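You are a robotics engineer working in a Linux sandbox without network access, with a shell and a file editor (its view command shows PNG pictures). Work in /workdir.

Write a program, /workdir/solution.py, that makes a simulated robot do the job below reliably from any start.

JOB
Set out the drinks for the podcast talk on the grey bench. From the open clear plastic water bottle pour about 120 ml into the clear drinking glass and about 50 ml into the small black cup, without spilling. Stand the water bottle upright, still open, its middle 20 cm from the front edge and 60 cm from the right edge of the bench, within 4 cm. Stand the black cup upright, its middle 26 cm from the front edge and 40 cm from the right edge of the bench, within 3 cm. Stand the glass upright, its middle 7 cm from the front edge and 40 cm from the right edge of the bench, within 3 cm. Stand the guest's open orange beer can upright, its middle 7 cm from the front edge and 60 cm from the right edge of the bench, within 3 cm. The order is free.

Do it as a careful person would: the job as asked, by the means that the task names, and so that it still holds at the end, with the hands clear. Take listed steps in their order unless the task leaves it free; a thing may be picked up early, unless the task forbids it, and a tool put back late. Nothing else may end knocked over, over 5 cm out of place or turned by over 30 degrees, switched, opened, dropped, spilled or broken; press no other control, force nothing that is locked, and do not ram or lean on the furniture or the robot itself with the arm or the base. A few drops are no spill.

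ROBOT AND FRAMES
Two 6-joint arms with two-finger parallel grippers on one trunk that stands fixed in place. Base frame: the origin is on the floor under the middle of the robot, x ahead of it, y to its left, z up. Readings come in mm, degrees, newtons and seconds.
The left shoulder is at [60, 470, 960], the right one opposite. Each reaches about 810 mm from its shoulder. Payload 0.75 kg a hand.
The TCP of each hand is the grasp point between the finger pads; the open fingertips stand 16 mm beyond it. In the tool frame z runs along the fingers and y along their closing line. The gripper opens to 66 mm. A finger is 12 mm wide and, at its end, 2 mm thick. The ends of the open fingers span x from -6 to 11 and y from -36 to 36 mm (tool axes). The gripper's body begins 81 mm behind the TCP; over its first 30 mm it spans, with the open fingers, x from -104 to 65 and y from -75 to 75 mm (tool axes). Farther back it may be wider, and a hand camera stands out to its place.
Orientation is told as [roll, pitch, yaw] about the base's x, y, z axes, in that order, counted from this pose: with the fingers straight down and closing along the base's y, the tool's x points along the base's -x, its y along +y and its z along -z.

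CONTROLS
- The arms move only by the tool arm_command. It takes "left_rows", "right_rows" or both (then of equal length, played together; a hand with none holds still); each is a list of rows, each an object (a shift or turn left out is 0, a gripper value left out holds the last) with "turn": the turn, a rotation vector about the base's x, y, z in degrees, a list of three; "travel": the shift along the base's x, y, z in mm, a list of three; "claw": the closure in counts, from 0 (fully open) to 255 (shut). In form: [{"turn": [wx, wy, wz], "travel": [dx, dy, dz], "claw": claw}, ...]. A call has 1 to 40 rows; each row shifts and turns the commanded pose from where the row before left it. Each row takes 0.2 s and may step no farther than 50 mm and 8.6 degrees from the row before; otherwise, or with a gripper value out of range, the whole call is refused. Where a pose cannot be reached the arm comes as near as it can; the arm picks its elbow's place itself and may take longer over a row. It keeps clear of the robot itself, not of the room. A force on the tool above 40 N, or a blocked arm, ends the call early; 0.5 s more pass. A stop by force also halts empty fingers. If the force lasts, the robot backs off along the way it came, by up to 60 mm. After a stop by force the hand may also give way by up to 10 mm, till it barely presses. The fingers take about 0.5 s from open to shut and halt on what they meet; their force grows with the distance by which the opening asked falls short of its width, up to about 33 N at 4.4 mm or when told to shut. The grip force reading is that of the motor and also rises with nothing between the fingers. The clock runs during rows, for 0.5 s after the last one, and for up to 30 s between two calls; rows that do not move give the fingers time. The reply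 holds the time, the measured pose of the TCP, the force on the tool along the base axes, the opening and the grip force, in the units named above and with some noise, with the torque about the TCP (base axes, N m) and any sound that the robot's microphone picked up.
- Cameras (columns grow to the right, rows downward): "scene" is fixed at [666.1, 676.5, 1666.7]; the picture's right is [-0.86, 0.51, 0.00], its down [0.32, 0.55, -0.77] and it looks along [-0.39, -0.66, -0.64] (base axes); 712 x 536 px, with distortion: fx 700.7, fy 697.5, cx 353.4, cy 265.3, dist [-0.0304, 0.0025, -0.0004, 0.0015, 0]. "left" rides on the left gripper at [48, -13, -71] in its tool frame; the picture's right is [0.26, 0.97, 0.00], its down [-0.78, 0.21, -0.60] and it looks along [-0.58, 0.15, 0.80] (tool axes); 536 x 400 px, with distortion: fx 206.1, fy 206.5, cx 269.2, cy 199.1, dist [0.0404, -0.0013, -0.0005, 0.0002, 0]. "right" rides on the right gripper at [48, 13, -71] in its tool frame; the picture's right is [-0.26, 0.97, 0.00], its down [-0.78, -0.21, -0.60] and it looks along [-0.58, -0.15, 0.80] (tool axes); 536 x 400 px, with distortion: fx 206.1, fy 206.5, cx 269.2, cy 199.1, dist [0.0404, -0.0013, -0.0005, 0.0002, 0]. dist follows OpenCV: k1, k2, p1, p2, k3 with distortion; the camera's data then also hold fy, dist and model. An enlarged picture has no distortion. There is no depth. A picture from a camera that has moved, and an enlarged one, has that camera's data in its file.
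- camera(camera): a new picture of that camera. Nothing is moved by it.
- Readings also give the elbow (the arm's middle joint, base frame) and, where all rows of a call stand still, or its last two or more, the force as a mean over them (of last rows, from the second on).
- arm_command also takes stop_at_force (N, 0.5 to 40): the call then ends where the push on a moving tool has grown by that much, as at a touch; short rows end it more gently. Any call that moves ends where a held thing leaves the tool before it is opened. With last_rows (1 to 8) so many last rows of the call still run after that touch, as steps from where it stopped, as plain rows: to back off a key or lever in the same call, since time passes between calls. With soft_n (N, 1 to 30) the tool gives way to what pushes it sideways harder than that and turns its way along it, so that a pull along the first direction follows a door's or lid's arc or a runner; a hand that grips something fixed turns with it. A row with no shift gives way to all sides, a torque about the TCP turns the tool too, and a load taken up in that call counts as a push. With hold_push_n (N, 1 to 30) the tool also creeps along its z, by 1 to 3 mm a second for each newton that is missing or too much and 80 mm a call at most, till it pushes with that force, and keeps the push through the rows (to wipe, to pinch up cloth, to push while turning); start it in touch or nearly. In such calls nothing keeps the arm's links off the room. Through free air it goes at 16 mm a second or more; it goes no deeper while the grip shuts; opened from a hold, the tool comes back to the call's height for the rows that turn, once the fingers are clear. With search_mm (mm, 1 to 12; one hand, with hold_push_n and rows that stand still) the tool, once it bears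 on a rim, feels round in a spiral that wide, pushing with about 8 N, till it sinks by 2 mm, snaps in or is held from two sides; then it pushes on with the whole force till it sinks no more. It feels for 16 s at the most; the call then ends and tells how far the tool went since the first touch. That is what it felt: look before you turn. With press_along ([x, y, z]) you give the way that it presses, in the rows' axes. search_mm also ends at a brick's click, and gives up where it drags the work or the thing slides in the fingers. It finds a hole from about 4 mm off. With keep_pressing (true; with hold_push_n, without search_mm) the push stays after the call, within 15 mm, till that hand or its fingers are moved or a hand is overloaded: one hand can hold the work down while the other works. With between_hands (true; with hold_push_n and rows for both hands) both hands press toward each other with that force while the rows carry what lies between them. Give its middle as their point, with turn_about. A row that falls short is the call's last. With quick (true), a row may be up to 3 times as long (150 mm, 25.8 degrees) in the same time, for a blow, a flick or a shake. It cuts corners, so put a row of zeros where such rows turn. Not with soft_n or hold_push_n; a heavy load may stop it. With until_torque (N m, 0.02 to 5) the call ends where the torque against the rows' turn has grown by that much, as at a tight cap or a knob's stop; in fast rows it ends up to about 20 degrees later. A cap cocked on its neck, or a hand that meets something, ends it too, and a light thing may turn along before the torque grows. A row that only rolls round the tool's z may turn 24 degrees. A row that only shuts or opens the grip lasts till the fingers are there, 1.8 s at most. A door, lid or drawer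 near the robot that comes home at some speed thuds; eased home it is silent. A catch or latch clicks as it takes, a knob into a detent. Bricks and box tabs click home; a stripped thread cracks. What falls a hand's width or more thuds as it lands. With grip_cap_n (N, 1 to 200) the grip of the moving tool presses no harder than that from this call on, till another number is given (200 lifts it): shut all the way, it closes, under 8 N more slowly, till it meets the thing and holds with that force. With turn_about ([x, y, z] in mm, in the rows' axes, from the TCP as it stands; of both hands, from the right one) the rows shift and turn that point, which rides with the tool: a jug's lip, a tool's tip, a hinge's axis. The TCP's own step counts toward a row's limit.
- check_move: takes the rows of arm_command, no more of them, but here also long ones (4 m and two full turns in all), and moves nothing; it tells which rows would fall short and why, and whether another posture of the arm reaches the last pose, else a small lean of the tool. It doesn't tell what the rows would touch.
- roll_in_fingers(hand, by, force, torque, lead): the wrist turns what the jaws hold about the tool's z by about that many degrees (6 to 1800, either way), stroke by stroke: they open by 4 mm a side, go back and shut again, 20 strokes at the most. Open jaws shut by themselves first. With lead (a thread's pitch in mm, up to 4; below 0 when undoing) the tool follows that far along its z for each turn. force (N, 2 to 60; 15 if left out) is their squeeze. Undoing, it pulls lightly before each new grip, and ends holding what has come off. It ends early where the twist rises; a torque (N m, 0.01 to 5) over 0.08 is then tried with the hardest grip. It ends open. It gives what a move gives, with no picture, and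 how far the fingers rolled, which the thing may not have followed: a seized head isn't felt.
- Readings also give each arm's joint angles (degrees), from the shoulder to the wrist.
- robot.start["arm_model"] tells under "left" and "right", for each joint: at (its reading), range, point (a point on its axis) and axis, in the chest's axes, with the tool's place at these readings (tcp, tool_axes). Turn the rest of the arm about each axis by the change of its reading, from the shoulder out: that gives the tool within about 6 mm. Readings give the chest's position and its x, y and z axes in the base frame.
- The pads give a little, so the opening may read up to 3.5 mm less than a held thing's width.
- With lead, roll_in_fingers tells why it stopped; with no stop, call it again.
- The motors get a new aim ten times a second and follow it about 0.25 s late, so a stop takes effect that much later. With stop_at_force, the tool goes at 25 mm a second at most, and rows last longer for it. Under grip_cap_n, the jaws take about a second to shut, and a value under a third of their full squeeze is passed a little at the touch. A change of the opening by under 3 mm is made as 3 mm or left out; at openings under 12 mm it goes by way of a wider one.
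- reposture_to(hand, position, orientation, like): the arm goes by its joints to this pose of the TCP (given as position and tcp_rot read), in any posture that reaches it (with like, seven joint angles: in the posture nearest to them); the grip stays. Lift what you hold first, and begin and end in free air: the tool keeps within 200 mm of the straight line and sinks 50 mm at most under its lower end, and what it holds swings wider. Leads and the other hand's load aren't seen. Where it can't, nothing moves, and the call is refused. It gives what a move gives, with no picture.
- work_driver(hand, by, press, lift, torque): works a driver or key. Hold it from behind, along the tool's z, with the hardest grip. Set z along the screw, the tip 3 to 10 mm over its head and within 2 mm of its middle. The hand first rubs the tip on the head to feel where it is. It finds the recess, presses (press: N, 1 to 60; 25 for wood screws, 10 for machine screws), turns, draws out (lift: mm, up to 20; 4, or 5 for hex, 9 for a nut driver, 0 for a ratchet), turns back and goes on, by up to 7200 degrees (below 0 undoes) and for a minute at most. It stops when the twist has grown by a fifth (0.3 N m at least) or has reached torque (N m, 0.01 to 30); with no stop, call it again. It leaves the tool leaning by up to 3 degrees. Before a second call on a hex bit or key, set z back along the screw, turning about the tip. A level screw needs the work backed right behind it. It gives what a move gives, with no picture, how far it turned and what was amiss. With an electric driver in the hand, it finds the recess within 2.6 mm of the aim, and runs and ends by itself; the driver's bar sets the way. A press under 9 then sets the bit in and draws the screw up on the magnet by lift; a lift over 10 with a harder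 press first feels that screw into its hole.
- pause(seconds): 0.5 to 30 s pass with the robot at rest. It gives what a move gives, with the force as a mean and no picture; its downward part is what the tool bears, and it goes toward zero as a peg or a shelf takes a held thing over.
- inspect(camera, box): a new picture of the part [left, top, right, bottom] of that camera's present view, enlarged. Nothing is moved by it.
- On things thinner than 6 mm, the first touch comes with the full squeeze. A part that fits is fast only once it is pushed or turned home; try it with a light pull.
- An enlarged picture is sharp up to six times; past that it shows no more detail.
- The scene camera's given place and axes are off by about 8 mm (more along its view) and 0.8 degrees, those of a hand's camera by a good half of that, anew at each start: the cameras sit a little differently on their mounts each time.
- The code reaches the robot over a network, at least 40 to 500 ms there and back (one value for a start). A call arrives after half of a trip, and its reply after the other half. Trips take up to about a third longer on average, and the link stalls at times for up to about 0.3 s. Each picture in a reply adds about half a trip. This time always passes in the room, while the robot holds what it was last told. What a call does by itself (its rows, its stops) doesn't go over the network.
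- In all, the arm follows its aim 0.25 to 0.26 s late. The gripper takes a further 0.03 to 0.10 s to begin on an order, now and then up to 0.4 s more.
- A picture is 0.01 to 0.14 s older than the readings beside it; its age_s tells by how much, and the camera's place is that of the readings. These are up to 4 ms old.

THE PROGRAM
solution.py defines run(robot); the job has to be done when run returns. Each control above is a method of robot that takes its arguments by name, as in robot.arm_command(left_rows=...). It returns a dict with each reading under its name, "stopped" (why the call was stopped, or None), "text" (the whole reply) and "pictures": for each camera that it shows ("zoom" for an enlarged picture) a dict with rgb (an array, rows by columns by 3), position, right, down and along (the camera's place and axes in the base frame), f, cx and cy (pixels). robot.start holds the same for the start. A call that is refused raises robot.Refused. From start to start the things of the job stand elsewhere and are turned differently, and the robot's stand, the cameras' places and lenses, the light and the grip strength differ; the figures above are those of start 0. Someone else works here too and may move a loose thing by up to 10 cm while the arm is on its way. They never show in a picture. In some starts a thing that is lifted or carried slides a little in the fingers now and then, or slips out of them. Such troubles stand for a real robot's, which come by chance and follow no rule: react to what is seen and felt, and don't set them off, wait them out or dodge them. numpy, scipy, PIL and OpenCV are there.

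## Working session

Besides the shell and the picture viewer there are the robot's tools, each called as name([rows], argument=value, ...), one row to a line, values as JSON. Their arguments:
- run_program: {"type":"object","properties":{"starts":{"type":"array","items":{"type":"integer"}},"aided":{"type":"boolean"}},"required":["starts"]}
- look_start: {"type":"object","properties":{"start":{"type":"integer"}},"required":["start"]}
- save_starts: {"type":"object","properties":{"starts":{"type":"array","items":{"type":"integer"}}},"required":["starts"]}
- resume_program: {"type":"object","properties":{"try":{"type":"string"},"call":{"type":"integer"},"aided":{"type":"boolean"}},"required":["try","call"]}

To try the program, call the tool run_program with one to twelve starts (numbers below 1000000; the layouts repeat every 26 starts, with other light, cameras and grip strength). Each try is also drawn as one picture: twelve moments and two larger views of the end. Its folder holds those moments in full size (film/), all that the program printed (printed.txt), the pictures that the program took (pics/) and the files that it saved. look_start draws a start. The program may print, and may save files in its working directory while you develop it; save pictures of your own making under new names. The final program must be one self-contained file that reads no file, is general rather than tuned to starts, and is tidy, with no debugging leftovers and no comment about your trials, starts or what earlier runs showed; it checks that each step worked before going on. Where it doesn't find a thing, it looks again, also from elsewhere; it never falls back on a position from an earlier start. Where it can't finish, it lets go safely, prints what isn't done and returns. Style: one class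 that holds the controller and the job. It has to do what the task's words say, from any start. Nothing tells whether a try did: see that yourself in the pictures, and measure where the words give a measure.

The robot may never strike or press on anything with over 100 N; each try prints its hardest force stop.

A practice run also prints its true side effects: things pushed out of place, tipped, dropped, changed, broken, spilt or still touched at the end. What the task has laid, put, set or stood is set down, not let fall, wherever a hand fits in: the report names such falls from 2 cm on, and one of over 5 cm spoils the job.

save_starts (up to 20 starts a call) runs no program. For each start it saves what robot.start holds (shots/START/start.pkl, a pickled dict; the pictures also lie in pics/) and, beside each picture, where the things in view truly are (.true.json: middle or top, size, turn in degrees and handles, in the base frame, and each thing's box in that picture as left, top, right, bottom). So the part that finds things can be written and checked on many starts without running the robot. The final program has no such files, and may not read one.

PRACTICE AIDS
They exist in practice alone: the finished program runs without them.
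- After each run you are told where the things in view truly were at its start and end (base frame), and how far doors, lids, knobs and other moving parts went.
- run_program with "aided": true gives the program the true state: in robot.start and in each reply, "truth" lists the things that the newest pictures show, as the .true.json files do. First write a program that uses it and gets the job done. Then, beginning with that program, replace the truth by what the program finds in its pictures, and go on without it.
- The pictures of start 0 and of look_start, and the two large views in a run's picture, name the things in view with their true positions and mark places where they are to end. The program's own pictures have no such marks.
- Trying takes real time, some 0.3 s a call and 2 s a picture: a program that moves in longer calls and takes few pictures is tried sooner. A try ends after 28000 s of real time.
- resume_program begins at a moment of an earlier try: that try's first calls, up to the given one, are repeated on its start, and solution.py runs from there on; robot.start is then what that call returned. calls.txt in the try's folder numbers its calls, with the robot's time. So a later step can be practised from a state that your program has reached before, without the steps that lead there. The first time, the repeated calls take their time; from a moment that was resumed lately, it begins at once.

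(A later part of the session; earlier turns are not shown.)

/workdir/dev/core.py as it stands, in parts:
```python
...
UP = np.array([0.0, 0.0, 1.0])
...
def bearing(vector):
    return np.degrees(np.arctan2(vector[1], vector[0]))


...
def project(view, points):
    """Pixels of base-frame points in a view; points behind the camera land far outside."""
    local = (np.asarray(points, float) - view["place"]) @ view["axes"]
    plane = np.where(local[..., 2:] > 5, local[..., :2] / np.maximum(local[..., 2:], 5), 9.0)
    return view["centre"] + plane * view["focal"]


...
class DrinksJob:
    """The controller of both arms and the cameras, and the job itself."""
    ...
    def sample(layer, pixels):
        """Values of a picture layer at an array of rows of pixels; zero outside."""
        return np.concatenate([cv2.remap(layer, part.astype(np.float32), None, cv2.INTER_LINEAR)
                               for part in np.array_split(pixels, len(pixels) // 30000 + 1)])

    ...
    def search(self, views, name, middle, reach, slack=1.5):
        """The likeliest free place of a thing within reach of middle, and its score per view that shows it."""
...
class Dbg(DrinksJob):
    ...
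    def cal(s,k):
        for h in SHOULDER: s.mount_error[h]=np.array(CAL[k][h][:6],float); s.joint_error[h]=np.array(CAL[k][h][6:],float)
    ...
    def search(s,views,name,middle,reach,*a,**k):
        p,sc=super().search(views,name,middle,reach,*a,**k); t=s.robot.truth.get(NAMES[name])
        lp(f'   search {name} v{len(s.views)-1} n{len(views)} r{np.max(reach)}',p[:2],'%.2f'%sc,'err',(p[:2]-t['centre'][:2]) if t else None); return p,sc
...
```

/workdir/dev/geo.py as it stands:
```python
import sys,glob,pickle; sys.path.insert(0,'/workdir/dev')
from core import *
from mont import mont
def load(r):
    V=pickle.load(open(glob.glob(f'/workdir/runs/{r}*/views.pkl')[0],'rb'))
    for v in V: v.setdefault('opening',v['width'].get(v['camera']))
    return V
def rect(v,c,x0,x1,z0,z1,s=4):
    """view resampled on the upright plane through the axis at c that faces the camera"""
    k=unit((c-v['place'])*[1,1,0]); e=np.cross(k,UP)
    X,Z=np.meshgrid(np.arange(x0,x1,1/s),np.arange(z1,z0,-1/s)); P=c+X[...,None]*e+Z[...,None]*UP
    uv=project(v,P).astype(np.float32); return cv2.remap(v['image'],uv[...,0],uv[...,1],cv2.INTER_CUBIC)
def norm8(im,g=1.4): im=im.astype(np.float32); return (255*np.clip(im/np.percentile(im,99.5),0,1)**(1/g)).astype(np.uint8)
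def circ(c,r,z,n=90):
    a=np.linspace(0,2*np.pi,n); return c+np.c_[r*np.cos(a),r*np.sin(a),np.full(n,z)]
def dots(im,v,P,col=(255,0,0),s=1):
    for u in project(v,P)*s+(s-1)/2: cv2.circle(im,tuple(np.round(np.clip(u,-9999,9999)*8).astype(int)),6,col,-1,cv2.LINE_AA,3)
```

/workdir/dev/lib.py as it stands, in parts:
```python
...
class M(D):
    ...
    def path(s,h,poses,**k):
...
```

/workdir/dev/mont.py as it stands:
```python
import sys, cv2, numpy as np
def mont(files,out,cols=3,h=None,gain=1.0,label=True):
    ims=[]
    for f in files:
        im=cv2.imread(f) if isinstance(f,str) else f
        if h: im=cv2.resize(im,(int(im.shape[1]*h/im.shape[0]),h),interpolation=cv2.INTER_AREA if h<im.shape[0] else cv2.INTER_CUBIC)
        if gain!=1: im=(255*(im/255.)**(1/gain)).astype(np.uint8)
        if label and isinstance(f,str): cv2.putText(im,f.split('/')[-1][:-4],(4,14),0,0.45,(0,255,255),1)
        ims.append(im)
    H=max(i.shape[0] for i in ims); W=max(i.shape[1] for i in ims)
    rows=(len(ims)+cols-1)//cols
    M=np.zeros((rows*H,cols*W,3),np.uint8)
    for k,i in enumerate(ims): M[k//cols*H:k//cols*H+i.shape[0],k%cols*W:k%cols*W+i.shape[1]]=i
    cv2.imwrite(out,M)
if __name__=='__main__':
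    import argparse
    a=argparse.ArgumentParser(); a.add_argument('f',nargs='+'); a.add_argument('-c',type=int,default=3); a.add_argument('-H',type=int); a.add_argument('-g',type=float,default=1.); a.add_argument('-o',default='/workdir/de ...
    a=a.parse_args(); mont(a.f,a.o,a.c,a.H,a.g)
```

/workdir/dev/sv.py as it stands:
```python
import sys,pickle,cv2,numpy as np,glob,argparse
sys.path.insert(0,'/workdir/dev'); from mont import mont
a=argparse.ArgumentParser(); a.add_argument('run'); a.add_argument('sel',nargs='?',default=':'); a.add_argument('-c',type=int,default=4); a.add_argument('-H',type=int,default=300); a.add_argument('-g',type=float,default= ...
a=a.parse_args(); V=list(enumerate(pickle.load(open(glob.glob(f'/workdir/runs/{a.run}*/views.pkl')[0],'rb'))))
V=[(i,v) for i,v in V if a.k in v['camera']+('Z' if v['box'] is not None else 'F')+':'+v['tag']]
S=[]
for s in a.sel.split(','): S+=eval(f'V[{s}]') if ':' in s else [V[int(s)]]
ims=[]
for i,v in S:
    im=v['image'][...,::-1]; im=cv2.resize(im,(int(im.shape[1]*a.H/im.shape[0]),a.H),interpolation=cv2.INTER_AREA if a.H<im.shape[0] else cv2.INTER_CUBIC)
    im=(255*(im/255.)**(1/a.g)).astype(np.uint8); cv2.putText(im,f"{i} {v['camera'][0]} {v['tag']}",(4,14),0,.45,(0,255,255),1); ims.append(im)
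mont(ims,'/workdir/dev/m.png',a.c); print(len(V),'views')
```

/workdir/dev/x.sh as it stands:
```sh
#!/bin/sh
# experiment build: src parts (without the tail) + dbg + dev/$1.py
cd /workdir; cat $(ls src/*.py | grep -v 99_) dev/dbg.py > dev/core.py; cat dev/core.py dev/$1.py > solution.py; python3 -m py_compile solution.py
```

```bash
cd /workdir && cat runs/027_start30/log.txt | grep -v ' move r' | cut -c1-170
```

```text
#4 t266.2 repost r [ 48.  57.  45.  68. -22. -65.] miss [-0.   0.   0.1 -0.6  0.1  0.5]
STOPPED 5 stopped in row 7 (right hand): the force on the tool passed its limit at 40 N (the readings are from after the stop); the commanded pose is now the measured one
up False [ 47.6  56.6  44.2  73.2 -21.3 -70.3] Fr-5 Fz1 [ 627.    47.9 1004.8] lag [0. 0. 0. 0. 0. 0.] fr [0. 0. 0. 0.] True
   truth bottle [622.0, 48.0, 1022.0] tilt 0 yaw -151.0 [915.0, 1129.0]
#6 t269.6 repost r [ 48.  57.  44.  73. -21. -70.] miss [-0.  -0.1  0.2  0.1  0.  -0.1]
down True [ 47.9  53.2  57.1  41.6 -32.4 -37.1] Fr27 Fz24 [ 611.3   33.4 1004.7] lag [-0.3  3.2  1.9  1.6  1.  -1.2] fr [0.  0.  0.6 0.6] False
   truth bottle [601.0, 30.0, 1024.0] tilt 14 yaw -151.0 [912.0, 1136.0]
STOPPED 9 stopped in row 10 (right hand): the force on the tool passed its limit at 40 N (the readings are from after the stop); the commanded pose is now the measured on
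up False [ 47.9  50.3  55.6  65.5 -23.1 -61.8] Fr-8 Fz2 [ 610.6   33.9 1004.4] lag [0. 0. 0. 0. 0. 0.] fr [0.  0.  0.6 0.6] True
   truth bottle [601.0, 31.0, 1024.0] tilt 10 yaw -151.0 [913.0, 1134.0]
#10 t278.4 repost r [ 48.  50.  56.  66. -23. -62.] miss [-0.   0.   0.2 -1.2  0.   1.4]
STOPPED 12 stopped in row 17 (right hand): the force on the tool passed its limit at 40 N (the readings are from after the stop); the commanded pose is now the measured o
down False [ 48.7  46.6  73.3  33.4 -40.9 -27.1] Fr-7 Fz-2 [578.6  11.9 992.8] lag [0. 0. 0. 0. 0. 0.] fr [0.  0.  0.6 0.6] True
   truth bottle [553.0, -2.0, 1012.0] tilt 42 yaw -152.0 [910.0, 1115.0]
#13 t284.5 repost r [ 49.  47.  73.  33. -41. -27.] miss [ 0.   0.  -0.   0.2 -0.1 -0.2]
out [ 47.3  58.   40.3  78.2 -20.9 -76.2] Fr-21 Fz4 [ 632.8   48.8 1012.1] lag [-0.3 -1.  -1.3  0.2  0.5 -0.3] fr [0.  0.2 0.  0.6] False
   truth bottle [611.0, 38.0, 1036.0] tilt 30 yaw -152.0 [927.0, 1146.0]
STOPPED 15 stopped in row 4 (right hand): the force on the tool passed its limit at 40 N (the readings are from after the stop); the commanded pose is now the measured on
up False [ 47.3  58.2  39.5  82.2 -20.  -79.9] Fr7 Fz-3 [ 632.4   50.9 1012.1] lag [0. 0. 0. 0. 0. 0.] fr [0.  0.2 0.  0.6] True
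   truth bottle [611.0, 40.0, 1037.0] tilt 29 yaw -152.0 [927.0, 1147.0]
#16 t289.9 repost r [ 47.  58.  39.  82. -20. -80.] miss [-0.   1.   0.3 -0.6  0.2  0.6]
STOPPED 18 stopped in row 11 (right hand): the force on the tool passed its limit at 40 N (the readings are from after the stop); the commanded pose is now the measured o
down False [ 47.9  55.   55.   42.7 -31.6 -37.5] Fr-20 Fz1 [614.3  37.2 994.1] lag [0. 0. 0. 0. 0. 0.] fr [0.  0.2 0.  0.6] True
   truth bottle [588.0, 23.0, 1014.0] tilt 40 yaw -154.0 [910.0, 1118.0]
#19 t294.6 repost r [ 48.  55.  55.  43. -32. -38.] miss [ 0.  -0.  -0.   0.3  0.2 -0.2]
out [ 47.4  51.8  54.7  61.8 -23.1 -58.7] Fr15 Fz-20 [616.1  33.5 997. ] lag [-0.2 -6.3 -0.6 -0.   0.1  0.1] fr [-0.6  0.7  0.   0.6] False
   truth bottle [593.0, 22.0, 1021.0] tilt 31 yaw -152.0 [913.0, 1130.0]
STOPPED 21 stopped in row 4 (right hand): the force on the tool passed its limit at 40 N (the readings are from after the stop); the commanded pose is now the measured on
up False [ 47.5  51.6  54.2  64.3 -22.5 -61.1] Fr-1 Fz2 [615.9  34.2 999.2] lag [0. 0. 0. 0. 0. 0.] fr [-0.6  0.7  0.   0.6] True
   truth bottle [593.0, 23.0, 1023.0] tilt 30 yaw -152.0 [914.0, 1132.0]
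#22 t299.4 repost r [ 47.  52.  54.  64. -22. -61.] miss [-0.   0.2  0.1 -0.2 -0.   0.2]
STOPPED 24 stopped in row 8 (right hand): the force on the tool passed its limit at 40 N (the readings are from after the stop); the commanded pose is now the measured on
down False [ 47.9  48.9  66.9  38.  -35.6 -31.9] Fr-23 Fz0 [597.2  16.9 993.7] lag [0. 0. 0. 0. 0. 0.] fr [-0.6  0.7  0.   0.6] True
   truth bottle [572.0, 3.0, 1014.0] tilt 39 yaw -154.0 [910.0, 1119.0]
#25 t303.6 repost r [ 48.  49.  67.  38. -36. -32.] miss [-0.   0.  -0.  -0.   0.   0.1]
```

```bash
cd /workdir && grep -n -A22 'PICK glass' runs/021_start30/log.txt | grep -v 'search\|repost' | cut -c1-175 | head -60; grep -A22 'PICK glass' runs/021_start41/log.txt | grep 'PICK\|TRANS\|truth\|grip' | cut -c1-175
```

```text
33:PICK glass [  0.  -37.4  84. ] dip 50.0 az 31.02
41-#48 t92.1 move r 1 [ 553.8 -216.7 1071.5] miss [ 0.6 -0.7 -2. ] [-0.1  0.3 -0. ] q [26. 14. 79.  4. 48. -7.] w 66.1
43-#53 t98.1 move r 4 [ 596.5 -190.7 1031. ] miss [-0.5  0.4 -1.1] [-0.1  0.2 -0. ] q [27. 24. 70.  4. 45. -6.] w 30.0
44-#54 t100.5 move r 1 [ 596.5 -190.7  999. ] miss [ 0.1 -1.1  0.5] [ 0.1 -0.3 -0. ] q [26. 25. 76.  5. 39. -7.] w 30.0
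45-#55 grip r 0 -> 6.1 33.1 [ 596.5 -191.6  999.1]
46-#56 t104.1 move r 1 [ 596.5 -190.7 1019.5] miss [-0.3 -0.7 -0.9] [-0.3 -0.1 -0. ] q [27. 24. 73.  4. 43. -6.] w 4.9
47-PICKED True
48-   truth glass [574.0, -161.0, 979.0] tilt 6 yaw 7.0 [929.0, 1028.0]
49-#58 t107.0 move r 1 [ 645.1 -142.6 1019.5] miss [-0.6  0.5 -1.6] [-0.   0.3  0. ] q [29. 42. 43.  3. 56. -5.] w 4.6
50-TRANSPORTED True [ 625. -111.  915.]
51-   truth glass [621.0, -112.0, 978.0] tilt 5 yaw 9.0 [928.0, 1027.0]
52-#59 t109.6 move r 1 [ 644.  -142.1  995.5] miss [0.4 0.1 8.5] [ 0.6 -0.5  0.1] q [28. 41. 48.  4. 51. -5.] w 4.6
53-#60 grip r 30 -> 29.6 0.0 [ 644.1 -142.6 1004.7]
54-#61 t113.4 move r 1 [ 644.1 -142.6 1036.7] miss [-1.2  0.8 -0.8] [-0.1  0.3  0.3] q [28. 41. 41.  4. 57. -5.] w 29.6
55-#62 t115.3 move r 1 [ 602.8 -169.3 1076.4] miss [-0.3 -0.9 -4.1] [ 0.3  0.5 -0.1] q [28. 27. 58.  4. 54. -6.] w 29.6
--
101:PICK glass [  0.  -37.4  84. ] dip 50.0 az 32.15
108-#98 t167.4 move r 1 [ 609.4 -168.9 1071.5] miss [0.  1.2 2.4] [ 0.   0.  -0.1] q [28. 30. 53.  3. 57. -5.] w 66.1
110-#105 t175.7 move r 6 [ 651.2 -141.6 1031. ] miss [ 0.   0.2 -4.6] [0.2 0.2 0.1] q [28. 44. 37.  3. 59. -4.] w 30.0
111-#106 t177.8 move r 1 [ 651.2 -141.6  999. ] miss [ 1.6  0.6 -0.1] [ 0.1  0.1 -0. ] q [28. 44. 43.  3. 53. -5.] w 30.0
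112-#107 grip r 0 -> 6.1 33.2 [ 651.8 -140.2  999.4]
113-#108 t181.3 move r 1 [ 651.2 -141.6 1018.9] miss [1.9 0.6 1.6] [-0.3 -0.5 -0. ] q [28. 44. 38.  2. 57. -4.] w 5.7
114-PICKED True
115-   truth glass [628.0, -113.0, 980.0] tilt 4 yaw 6.0 [930.0, 1030.0]
116-STOPPED 109 stopped in row 4 (right hand): the force on the tool passed its limit at 40 N (the readings are from after the stop); the commanded pose is now the measured on
117-TRANSPORTED False [ 365. -201.  915.]
118-   truth glass [610.0, -110.0, 966.0] tilt 3 yaw 8.0 [917.0, 1015.0]
119-#110 t184.6 move r 1 [ 634.6 -138.   994.9] miss [ 5.5  0.  16.9] [ 0.5 -1.9 -0.2] q [29. 39. 50.  3. 49. -6.] w 5.7
120-#111 grip r 30 -> 29.6 0.0 [ 639.6 -138.5 1021.6]
121-#112 t188.5 move r 1 [ 639.6 -138.5 1053.6] miss [ 2.4  1.  16.6] [ 1.  -1.5  0.1] q [29. 39. 41.  3. 55. -5.] w 29.6
122-#113 t190.3 move r 1 [ 596.3 -166.3 1091.2] miss [ 3.2  0.7 14.5] [ 1.2 -1.7 -0. ] q [28. 25. 58.  4. 52. -6.] w 29.6
123-#114 t192.2 move r 1 [ 530.  -208.9 1179.9] miss [ 0.4  1.  10.1] [ 0.8 -1.4  0. ] q [28. 10. 63.  4. 62. -6.] w 65.7
--
133:PICK glass [  0.  -37.4  84. ] dip 50.0 az 32.45
140-#125 t205.3 move r 1 [ 605.9 -167.2 1071.5] miss [-3.6  0.3 -1.2] [-0.4  0.8  0. ] q [28. 29. 55.  3. 57. -5.] w 65.7
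142-#128 t209.0 move r 2 [ 646.  -139.1 1031. ] miss [ 0.3  0.5 -1.6] [-0.2  0.3  0.1] q [29. 44. 37.  3. 59. -4.] w 29.6
143-#129 t211.4 move r 1 [ 646.  -139.1  999. ] miss [-1.4  0.  -4.6] [-0.2  0.6  0. ] q [29. 42. 47.  3. 52. -5.] w 29.6
144-#130 grip r 0 -> 7.2 33.4 [ 643.9 -138.6  995.1]
145-#131 t214.8 move r 1 [ 646.  -139.1 1014.4] miss [-0.   0.  -1.2] [-0.2 -0.3 -0. ] q [29. 42. 43.  3. 54. -4.] w 4.6
146-PICKED True
147-   truth glass [625.0, -108.0, 977.0] tilt 11 yaw 8.0 [923.0, 1031.0]
148-#133 t219.8 move r 1 [ 389.7 -229.  1014.4] miss [-0.1  1.2  2.4] [ 0.1 -0.6  0.1] q [ 34. -12. 121.   9.  31. -14.] w 4.6
149-TRANSPORTED True [ 365. -201.  915.]
150-   truth glass [364.0, -199.0, 981.0] tilt 11 yaw 17.0 [927.0, 1035.0]
151-#134 t222.6 move r 1 [ 390.5 -227.7  990.4] miss [ 1.1 -1.4 10.7] [ 1.2 -1.3 -0.3] q [ 33. -11. 124.  12.  26. -16.] w 4.6
152-#135 grip r 30 -> 29.6 0.0 [ 391.5 -229.2  995. ]
153-#136 t226.4 move r 1 [ 391.5 -229.2 1027. ] miss [0.  0.2 1.6] [ 0.2 -0.1 -0.1] q [ 33. -13. 120.  10.  33. -14.] w 29.6
154-#137 t228.5 move r 1 [ 354.6 -261.7 1066.6] miss [-2.6 -0.  -3.3] [-0.3  0.2  0. ] q [ 32. -24. 122.   9.  42. -13.] w 29.6
155-#138 t230.5 move r 1 [ 298.  -311.6 1158.4] miss [-1.3 -1.  -1.2] [-0.3 -0.2 -0. ] q [ 27. -38. 113.  10.  64. -15.] w 65.7
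PICK glass [ 0.  37.4 84. ] dip 60.0 az 23.57
PICKED False
   truth glass [478.0, -334.0, 961.0] tilt 0 yaw 154.0 [915.0, 1007.0]
PICK glass [ 0.  37.4 84. ] dip 40.0 az 7.98
#139 grip r 0 -> 8.4 33.2 [ 469.2 -299.5 1000.9]
PICKED True
   truth glass [486.0, -329.0, 980.0] tilt 11 yaw 160.0 [924.0, 1036.0]
TRANSPORTED True [ 619. -127.  915.]
   truth glass [632.0, -123.0, 980.0] tilt 11 yaw 153.0 [924.0, 1035.0]
#144 grip r 30 -> 29.8 0.0 [ 618.   -87.9 1009.9]
PICK glass [ 0.  37.4 84. ] dip 40.0 az 11.43
#193 grip r 0 -> 7.3 32.9 [ 627.2  -82.4 1002.7]
PICKED True
   truth glass [646.0, -112.0, 973.0] tilt 8 yaw 163.0 [920.0, 1027.0]
TRANSPORTED True [ 359. -352.  915.]
   truth glass [368.0, -345.0, 978.0] tilt 9 yaw -177.0 [923.0, 1032.0]
#198 grip r 30 -> 29.6 0.1 [ 341.7 -322.2 1006. ]
PICK glass [  0.  -37.4  84. ] dip 60.0 az 22.55
#219 grip r 0 -> 5.7 33.5 [ 381.6 -374.4  995. ]
PICKED True
   truth glass [373.0, -343.0, 980.0] tilt 2 yaw -165.0 [932.0, 1028.0]
TRANSPORTED True [ 359. -352.  915.]
   truth glass [365.0, -353.0, 982.0] tilt 3 yaw -167.0 [933.0, 1031.0]
#224 grip r 30 -> 29.6 0.0 [ 375.9 -389.6  993.4]
```

```bash
cd /workdir
grep -n 'STOPPED' -B3 -A3 runs/021_start30/log.txt | cut -c1-170 | head -50
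```

```text
113-#108 t181.3 move r 1 [ 651.2 -141.6 1018.9] miss [1.9 0.6 1.6] [-0.3 -0.5 -0. ] q [28. 44. 38.  2. 57. -4.] w 5.7
114-PICKED True
115-   truth glass [628.0, -113.0, 980.0] tilt 4 yaw 6.0 [930.0, 1030.0]
116:STOPPED 109 stopped in row 4 (right hand): the force on the tool passed its limit at 40 N (the readings are from after the stop); the commanded pose is now the measur
117-TRANSPORTED False [ 365. -201.  915.]
118-   truth glass [610.0, -110.0, 966.0] tilt 3 yaw 8.0 [917.0, 1015.0]
119-#110 t184.6 move r 1 [ 634.6 -138.   994.9] miss [ 5.5  0.  16.9] [ 0.5 -1.9 -0.2] q [29. 39. 50.  3. 49. -6.] w 5.7
```

```bash
cd /workdir && python3 dev/sv.py 018 : -k el -c 5 -H 260
```

```text
23 views
```

View /workdir/dev/m.png

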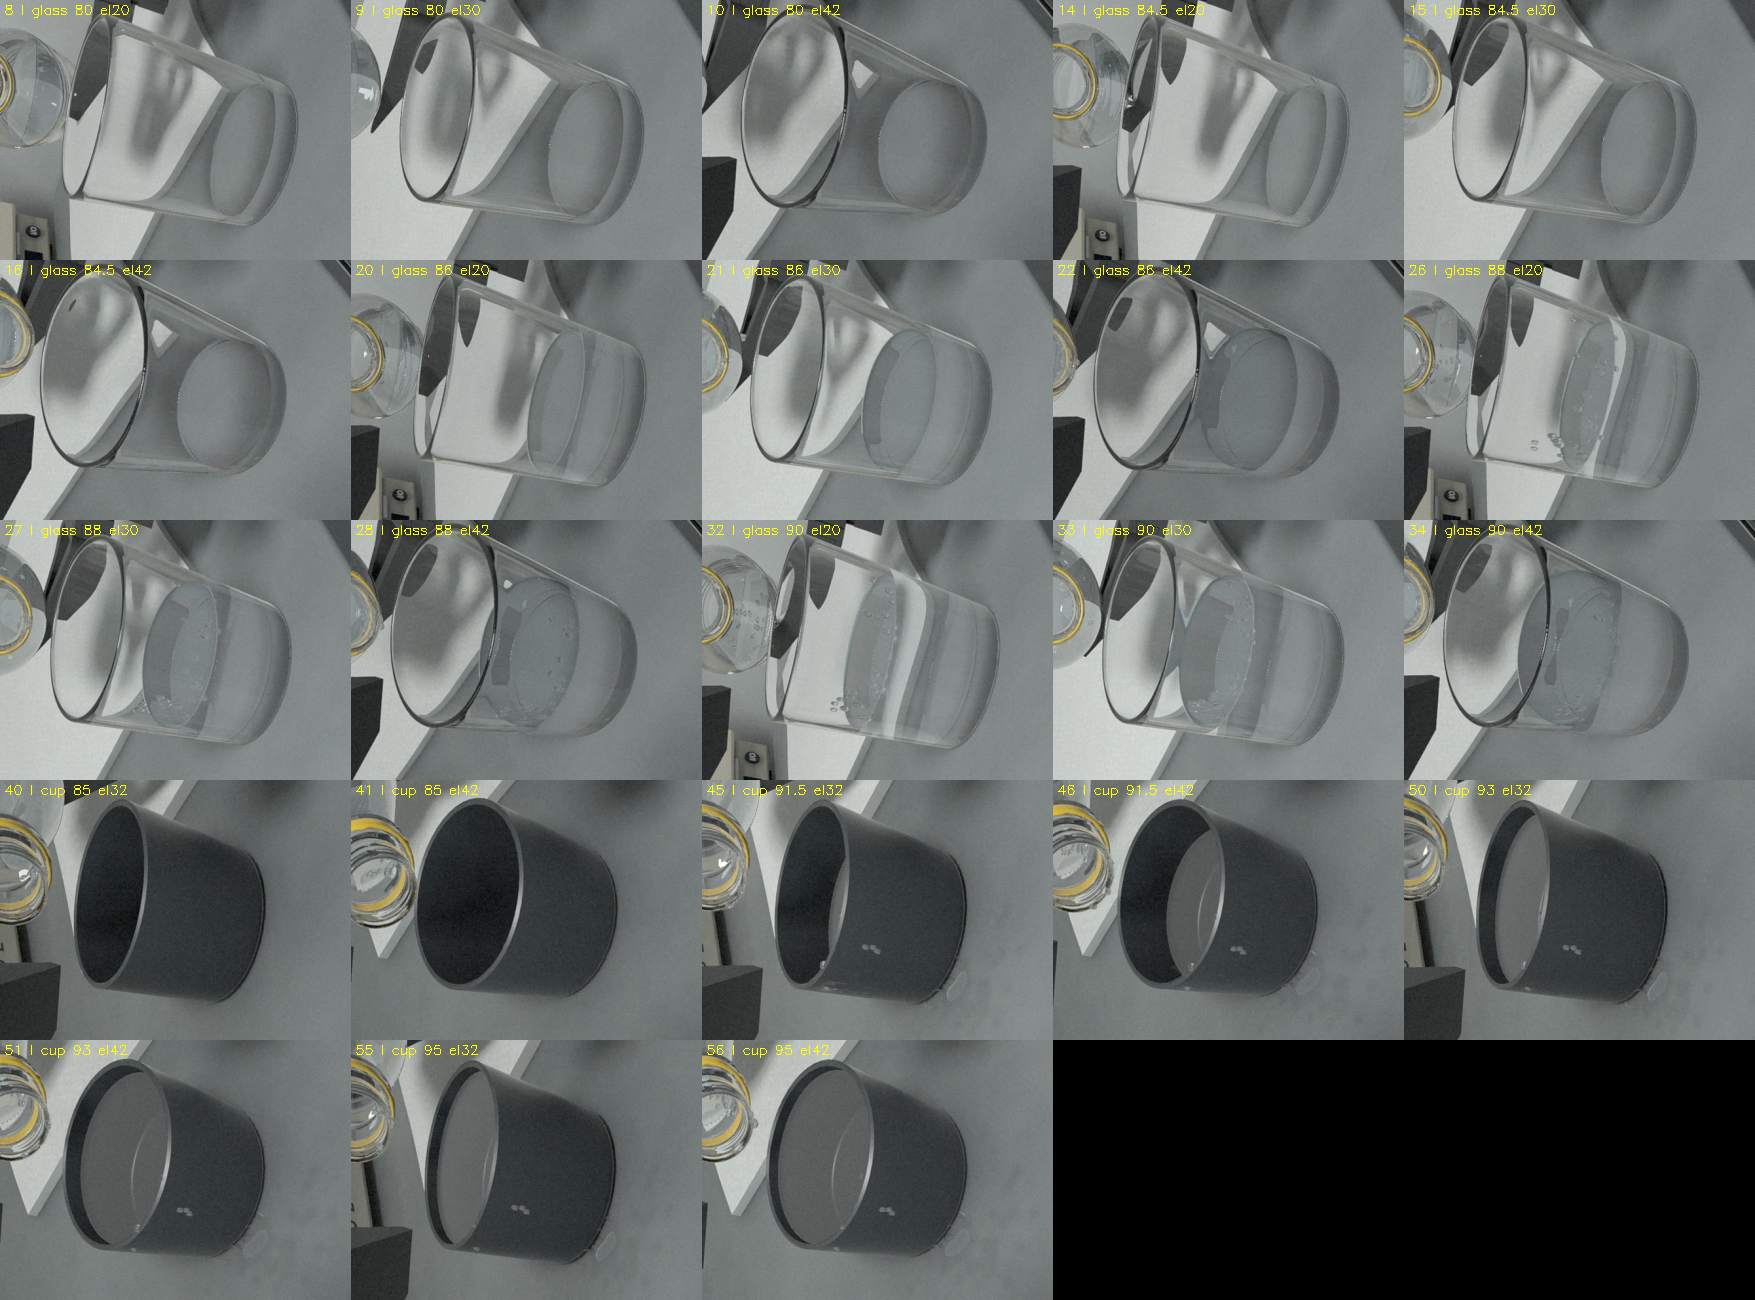

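```bash
cd /workdir && python3 dev/sv.py 018 : -k 'leftZ:' -c 5 -H 260 >/dev/null; python3 - <<'EOF'
import sys; sys.path.insert(0,'/workdir/dev')
from geo import *
V=load('018'); S=[v for v in V if 'flow' in v['tag'] and v['camera']=='left' and v['box'] is not None]
ims=[]
for v in S:
    im=np.ascontiguousarray(norm8(np.rot90(v['image'],-1))[...,::-1]); cv2.putText(im,v['tag'],(4,14),0,.5,(0,255,255),1); ims.append(im)
mont(ims,'/workdir/dev/m.png',5)
EOF
grep -v 'move\|repost' runs/018_start10/log.txt | cut -c1-150 | tail -42; cat runs/018_start10/printed.txt | tail -5; ls runs/018_start10
```

```text
#3 grip r 66 -> 66.0 0.1 [ 439.4  -52.  1140.6]
   truth bottle [552.0, 12.0, 1021.0] tilt 0 yaw 144.0 [915.0, 1128.0]
#9 grip r 0 -> 58.6 28.0 [ 554.1   13.4 1003.9]
   truth bottle [552.0, 10.0, 1022.0] tilt 1 yaw 144.0 [915.0, 1129.0]
   truth bottle [553.0, 10.0, 1043.0] tilt 1 yaw 144.0 [935.0, 1150.0]
[array([ -61.3,    2.4,  122. , -146.7,   22.1,   57.6]), array([-62.1, -16.8, 118.1, -39.8,  18. , -53.8]), array([-60.3,  15.2,  81.5, -25. ,  33.3,
no ring [324.8 373.9] None
ring [-114.8   10.   -43.5] was [-106.1   -0.8  -30.9] gap 17.46
glass 80 tilt 80.17 85.25
   truth bottle [416.0, -302.0, 1027.0] tilt 81 yaw -166.0 [967.0, 1086.0]
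ring [-108.4   -3.5  -39.6] was [-114.8   10.   -43.5] gap 7.47
glass 84.5 tilt 84.69 78.36
   truth bottle [434.0, -308.0, 1037.0] tilt 80 yaw -168.0 [977.0, 1097.0]
ring [-102.1   -1.8  -41.5] was [-108.4   -3.5  -39.6] gap 11.01
glass 86 tilt 85.7 86.67
   truth bottle [427.0, -302.0, 1036.0] tilt 88 yaw -153.0 [989.0, 1084.0]
ring [-93.2  -1.6 -38.5] was [-102.1   -1.8  -41.5] gap 7.96
glass 88 tilt 88.3 88.31
   truth bottle [426.0, -294.0, 1037.0] tilt 89 yaw -149.0 [993.0, 1081.0]
ring [-94.2  -1.4 -38.1] was [-93.2  -1.6 -38.5] gap 5.99
glass 90 tilt 89.95 90.12
   truth bottle [421.0, -286.0, 1041.0] tilt 91 yaw -146.0 [996.0, 1086.0]
[array([-50.5,  27.8,  75.1, -40.2,  18.7, -53.3]), array([-50.1,  38.8,  47.2, -18.7,  42.9, -78.5]), None]
ring [-85.6  -6.7 -36.9] was [-94.2  -1.4 -38.1] gap 3.98
no ring None [177.1 172.4]
cup 85 tilt 85.24 85.27
   truth bottle [580.0, -297.0, 995.0] tilt 89 yaw -164.0 [949.0, 1041.0]
ring [-95.3  -9.4 -39.2] was [-85.6  -6.7 -36.9] gap 0.5
cup 91.5 tilt 91.54 90.78
   truth bottle [579.0, -297.0, 996.0] tilt 95 yaw -152.0 [943.0, 1049.0]
no ring None [191.1 160. ]
cup 93 tilt 93.9 94.02
   truth bottle [582.0, -310.0, 999.0] tilt 99 yaw -147.0 [940.0, 1058.0]
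no ring None [201.6 168.5]
cup 95 tilt 94.96 95.02
   truth bottle [579.0, -302.0, 1001.0] tilt 100 yaw -145.0 [940.0, 1061.0]
cal.pkl
calls.txt
film
film.png
log.txt
pics
printed.txt
solution.py
views.pkl
```

View /workdir/dev/m.png

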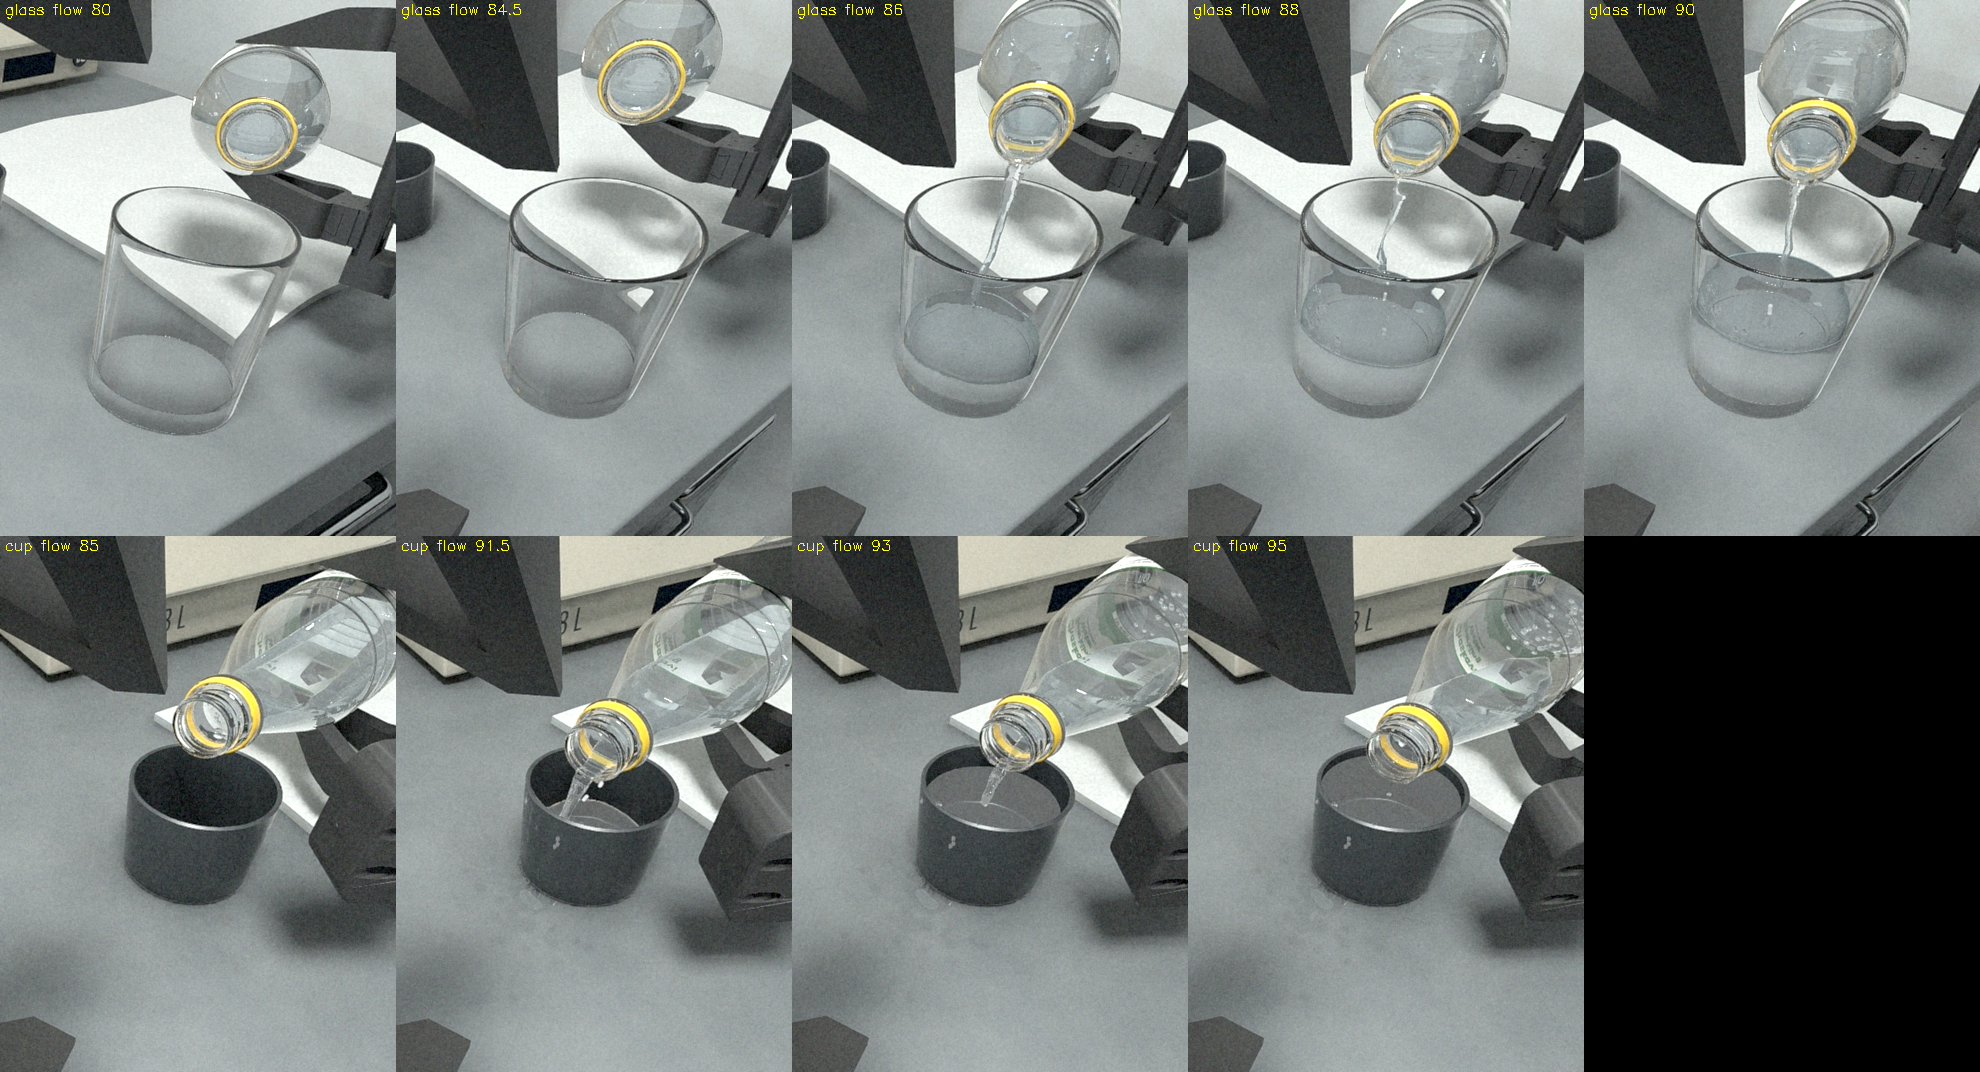

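```bash
cd /workdir && cat > dev/lv.py <<'EOF'
import sys; sys.path.insert(0,'/workdir/dev')
from geo import *
import matplotlib; matplotlib.use('Agg'); import matplotlib.pyplot as plt
EOF
python3 dev/lv.py; cat dev/tc.py; cat dev/mont.py; python3 - <<'EOF'
import sys; sys.path.insert(0,'/workdir/dev')
from geo import *
V=load('018'); print(V[9].keys()); print([ (i,v['camera'][0],v['tag']) for i,v in enumerate(V) if v['camera']=='right'])
EOF
```

```text
import sys,time; sys.path.insert(0,'/workdir/dev')
from geo import *
class R0: start={}
def calibrated(run,n=None):
    V=[v for v in load(run) if v['tag'].startswith('survey')][:n]; J=DrinksJob(R0()); t=time.time(); k=J.calibrate(V); J.k=k; J.dt=time.time()-t; return J,V
def cached(run):
    f=glob.glob(f'/workdir/runs/{run}*')[0]; V=load(run); J=DrinksJob(R0())
    if os.path.exists(f+'/mycal.pkl'):
        J.joint_error,J.mount_error=pickle.load(open(f+'/mycal.pkl','rb'))
        for v in V: J.correct(v)
    else: c=pickle.load(open(f+'/cal.pkl','rb')); J.joint_error,J.mount_error=c['je'],c['me']
    return J,V
import os
import sys, cv2, numpy as np
def mont(files,out,cols=3,h=None,gain=1.0,label=True):
    ims=[]
    for f in files:
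        im=cv2.imread(f) if isinstance(f,str) else f
        if h: im=cv2.resize(im,(int(im.shape[1]*h/im.shape[0]),h),interpolation=cv2.INTER_AREA if h<im.shape[0] else cv2.INTER_CUBIC)
        if gain!=1: im=(255*(im/255.)**(1/gain)).astype(np.uint8)
        if label and isinstance(f,str): cv2.putText(im,f.split('/')[-1][:-4],(4,14),0,0.45,(0,255,255),1)
        ims.append(im)
    H=max(i.shape[0] for i in ims); W=max(i.shape[1] for i in ims)
    rows=(len(ims)+cols-1)//cols
    M=np.zeros((rows*H,cols*W,3),np.uint8)
    for k,i in enumerate(ims): M[k//cols*H:k//cols*H+i.shape[0],k%cols*W:k%cols*W+i.shape[1]]=i
    cv2.imwrite(out,M)
if __name__=='__main__':
    import argparse
    a=argparse.ArgumentParser(); a.add_argument('f',nargs='+'); a.add_argument('-c',type=int,default=3); a.add_argument('-H',type=int); a.add_argument('-g',type=float,default=1.); a.add_argument('-o',default='/workdir/dev/m.png')
    a=a.parse_args(); mont(a.f,a.o,a.c,a.H,a.g)
dict_keys(['camera', 'image', 'focal', 'centre', 'read', 'joints', 'place', 'axes', 'tag', 'box', 'call', 'truth', 't', 'tool', 'width', 'opening'])
[(1, 'r', 'b grip'), (2, 'r', 'b grip'), (4, 'r', 'tri'), (7, 'r', 'glass flow 80'), (13, 'r', 'glass flow 84.5'), (19, 'r', 'glass flow 86'), (25, 'r', 'glass flow 88'), (31, 'r', 'glass flow 90'), (36, 'r', 'tri'), (39, 'r', 'cup flow 85'), (44, 'r', 'cup flow 91.5'), (49, 'r', 'cup flow 93'), (54, 'r', 'cup flow 95')]Traceback (most recent call last):
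  File "/workdir/dev/lv.py", line 3, in <module>
    import matplotlib; matplotlib.use('Agg'); import matplotlib.pyplot as plt
    ^^^^^^^^^^^^^^^^^
ModuleNotFoundError: No module named 'matplotlib'
```

```bash
cd /workdir && sh dev/x.sh e14 && cat > dev/lv.py <<'EOF'
import sys; sys.path.insert(0,'/workdir/dev')
from geo import *
class R0: start={}
J=DrinksJob(R0()); J.corner=np.array([290,-600,915.])
V=load('018'); J.joint_error,J.mount_error=[pickle.load(open('/workdir/runs/018_start10/cal.pkl','rb'))[k] for k in('je','me')]
BORE={'glass':[(12.5,32.3),(92,36)],'cup':[(3,27),(50,29.4)]}
def unwrap(v,name,p):
    (h0,r0),(h1,r1)=BORE[name]; h=np.arange(h1+4,h0-6,-.25)[:,None,None]; r=r0+(r1-r0)*(h-h0)/(h1-h0)
    a=np.radians(bearing(v['place']-p)+np.arange(-90,270,1.))[None,:,None]
    P=p+r*(np.cos(a)*[1,0,0]+np.sin(a)*[0,1,0])+h*UP
    return J.sample(v['image'].astype(np.float32),project(v,P))
ims=[]
for v in V:
    if ' el' in v['tag'] and v['tag'].split()[-1] in('el30','el20','el42') and not (v['tag'].startswith('glass') and '42' in v['tag']):
        n=v['tag'].split()[0]; p0=np.array({'glass':[366,-200,915.],'cup':[548,-209,915.]}[n]); p,s=J.search([v],n,p0,24,slack=.4); print(v['tag'],p[:2],'%.2f'%s)
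        U=unwrap(v,n,p); L=np.log(cv2.GaussianBlur(U,(0,0),1.5)+3); c=L[...,2]-L[...,0]; c=np.clip((c-np.median(c))*1500+128,0,255)
        im=np.vstack([norm8(U)[...,::-1],np.dstack([c]*3).astype(np.uint8)]).copy(); cv2.putText(im,v['tag'],(4,14),0,.5,(0,255,255),1); ims.append(im)
mont(ims,'/workdir/dev/m.png',5)
EOF
python3 dev/lv.py
```

```text
glass 80 el20 [ 367.6 -195.8] 0.75
glass 80 el30 [ 372.8 -203.8] 0.55
glass 84.5 el20 [ 367.4 -195.8] 0.71
glass 84.5 el30 [ 371.4 -202. ] 0.65
glass 86 el20 [ 367.2 -195.6] 0.61
glass 86 el30 [ 372.4 -202.6] 0.49
glass 88 el20 [ 367.2 -196. ] 0.61
glass 88 el30 [ 371.8 -201.6] 0.53
glass 90 el20 [ 367.6 -196. ] 0.60
glass 90 el30 [ 372.2 -202.8] 0.53
cup 85 el42 [ 554.6 -212.6] 0.91
cup 91.5 el42 [ 554.2 -212.2] 0.82
cup 93 el42 [ 553.2 -210.8] 0.80
cup 95 el42 [ 554.4 -212. ] 0.80
```

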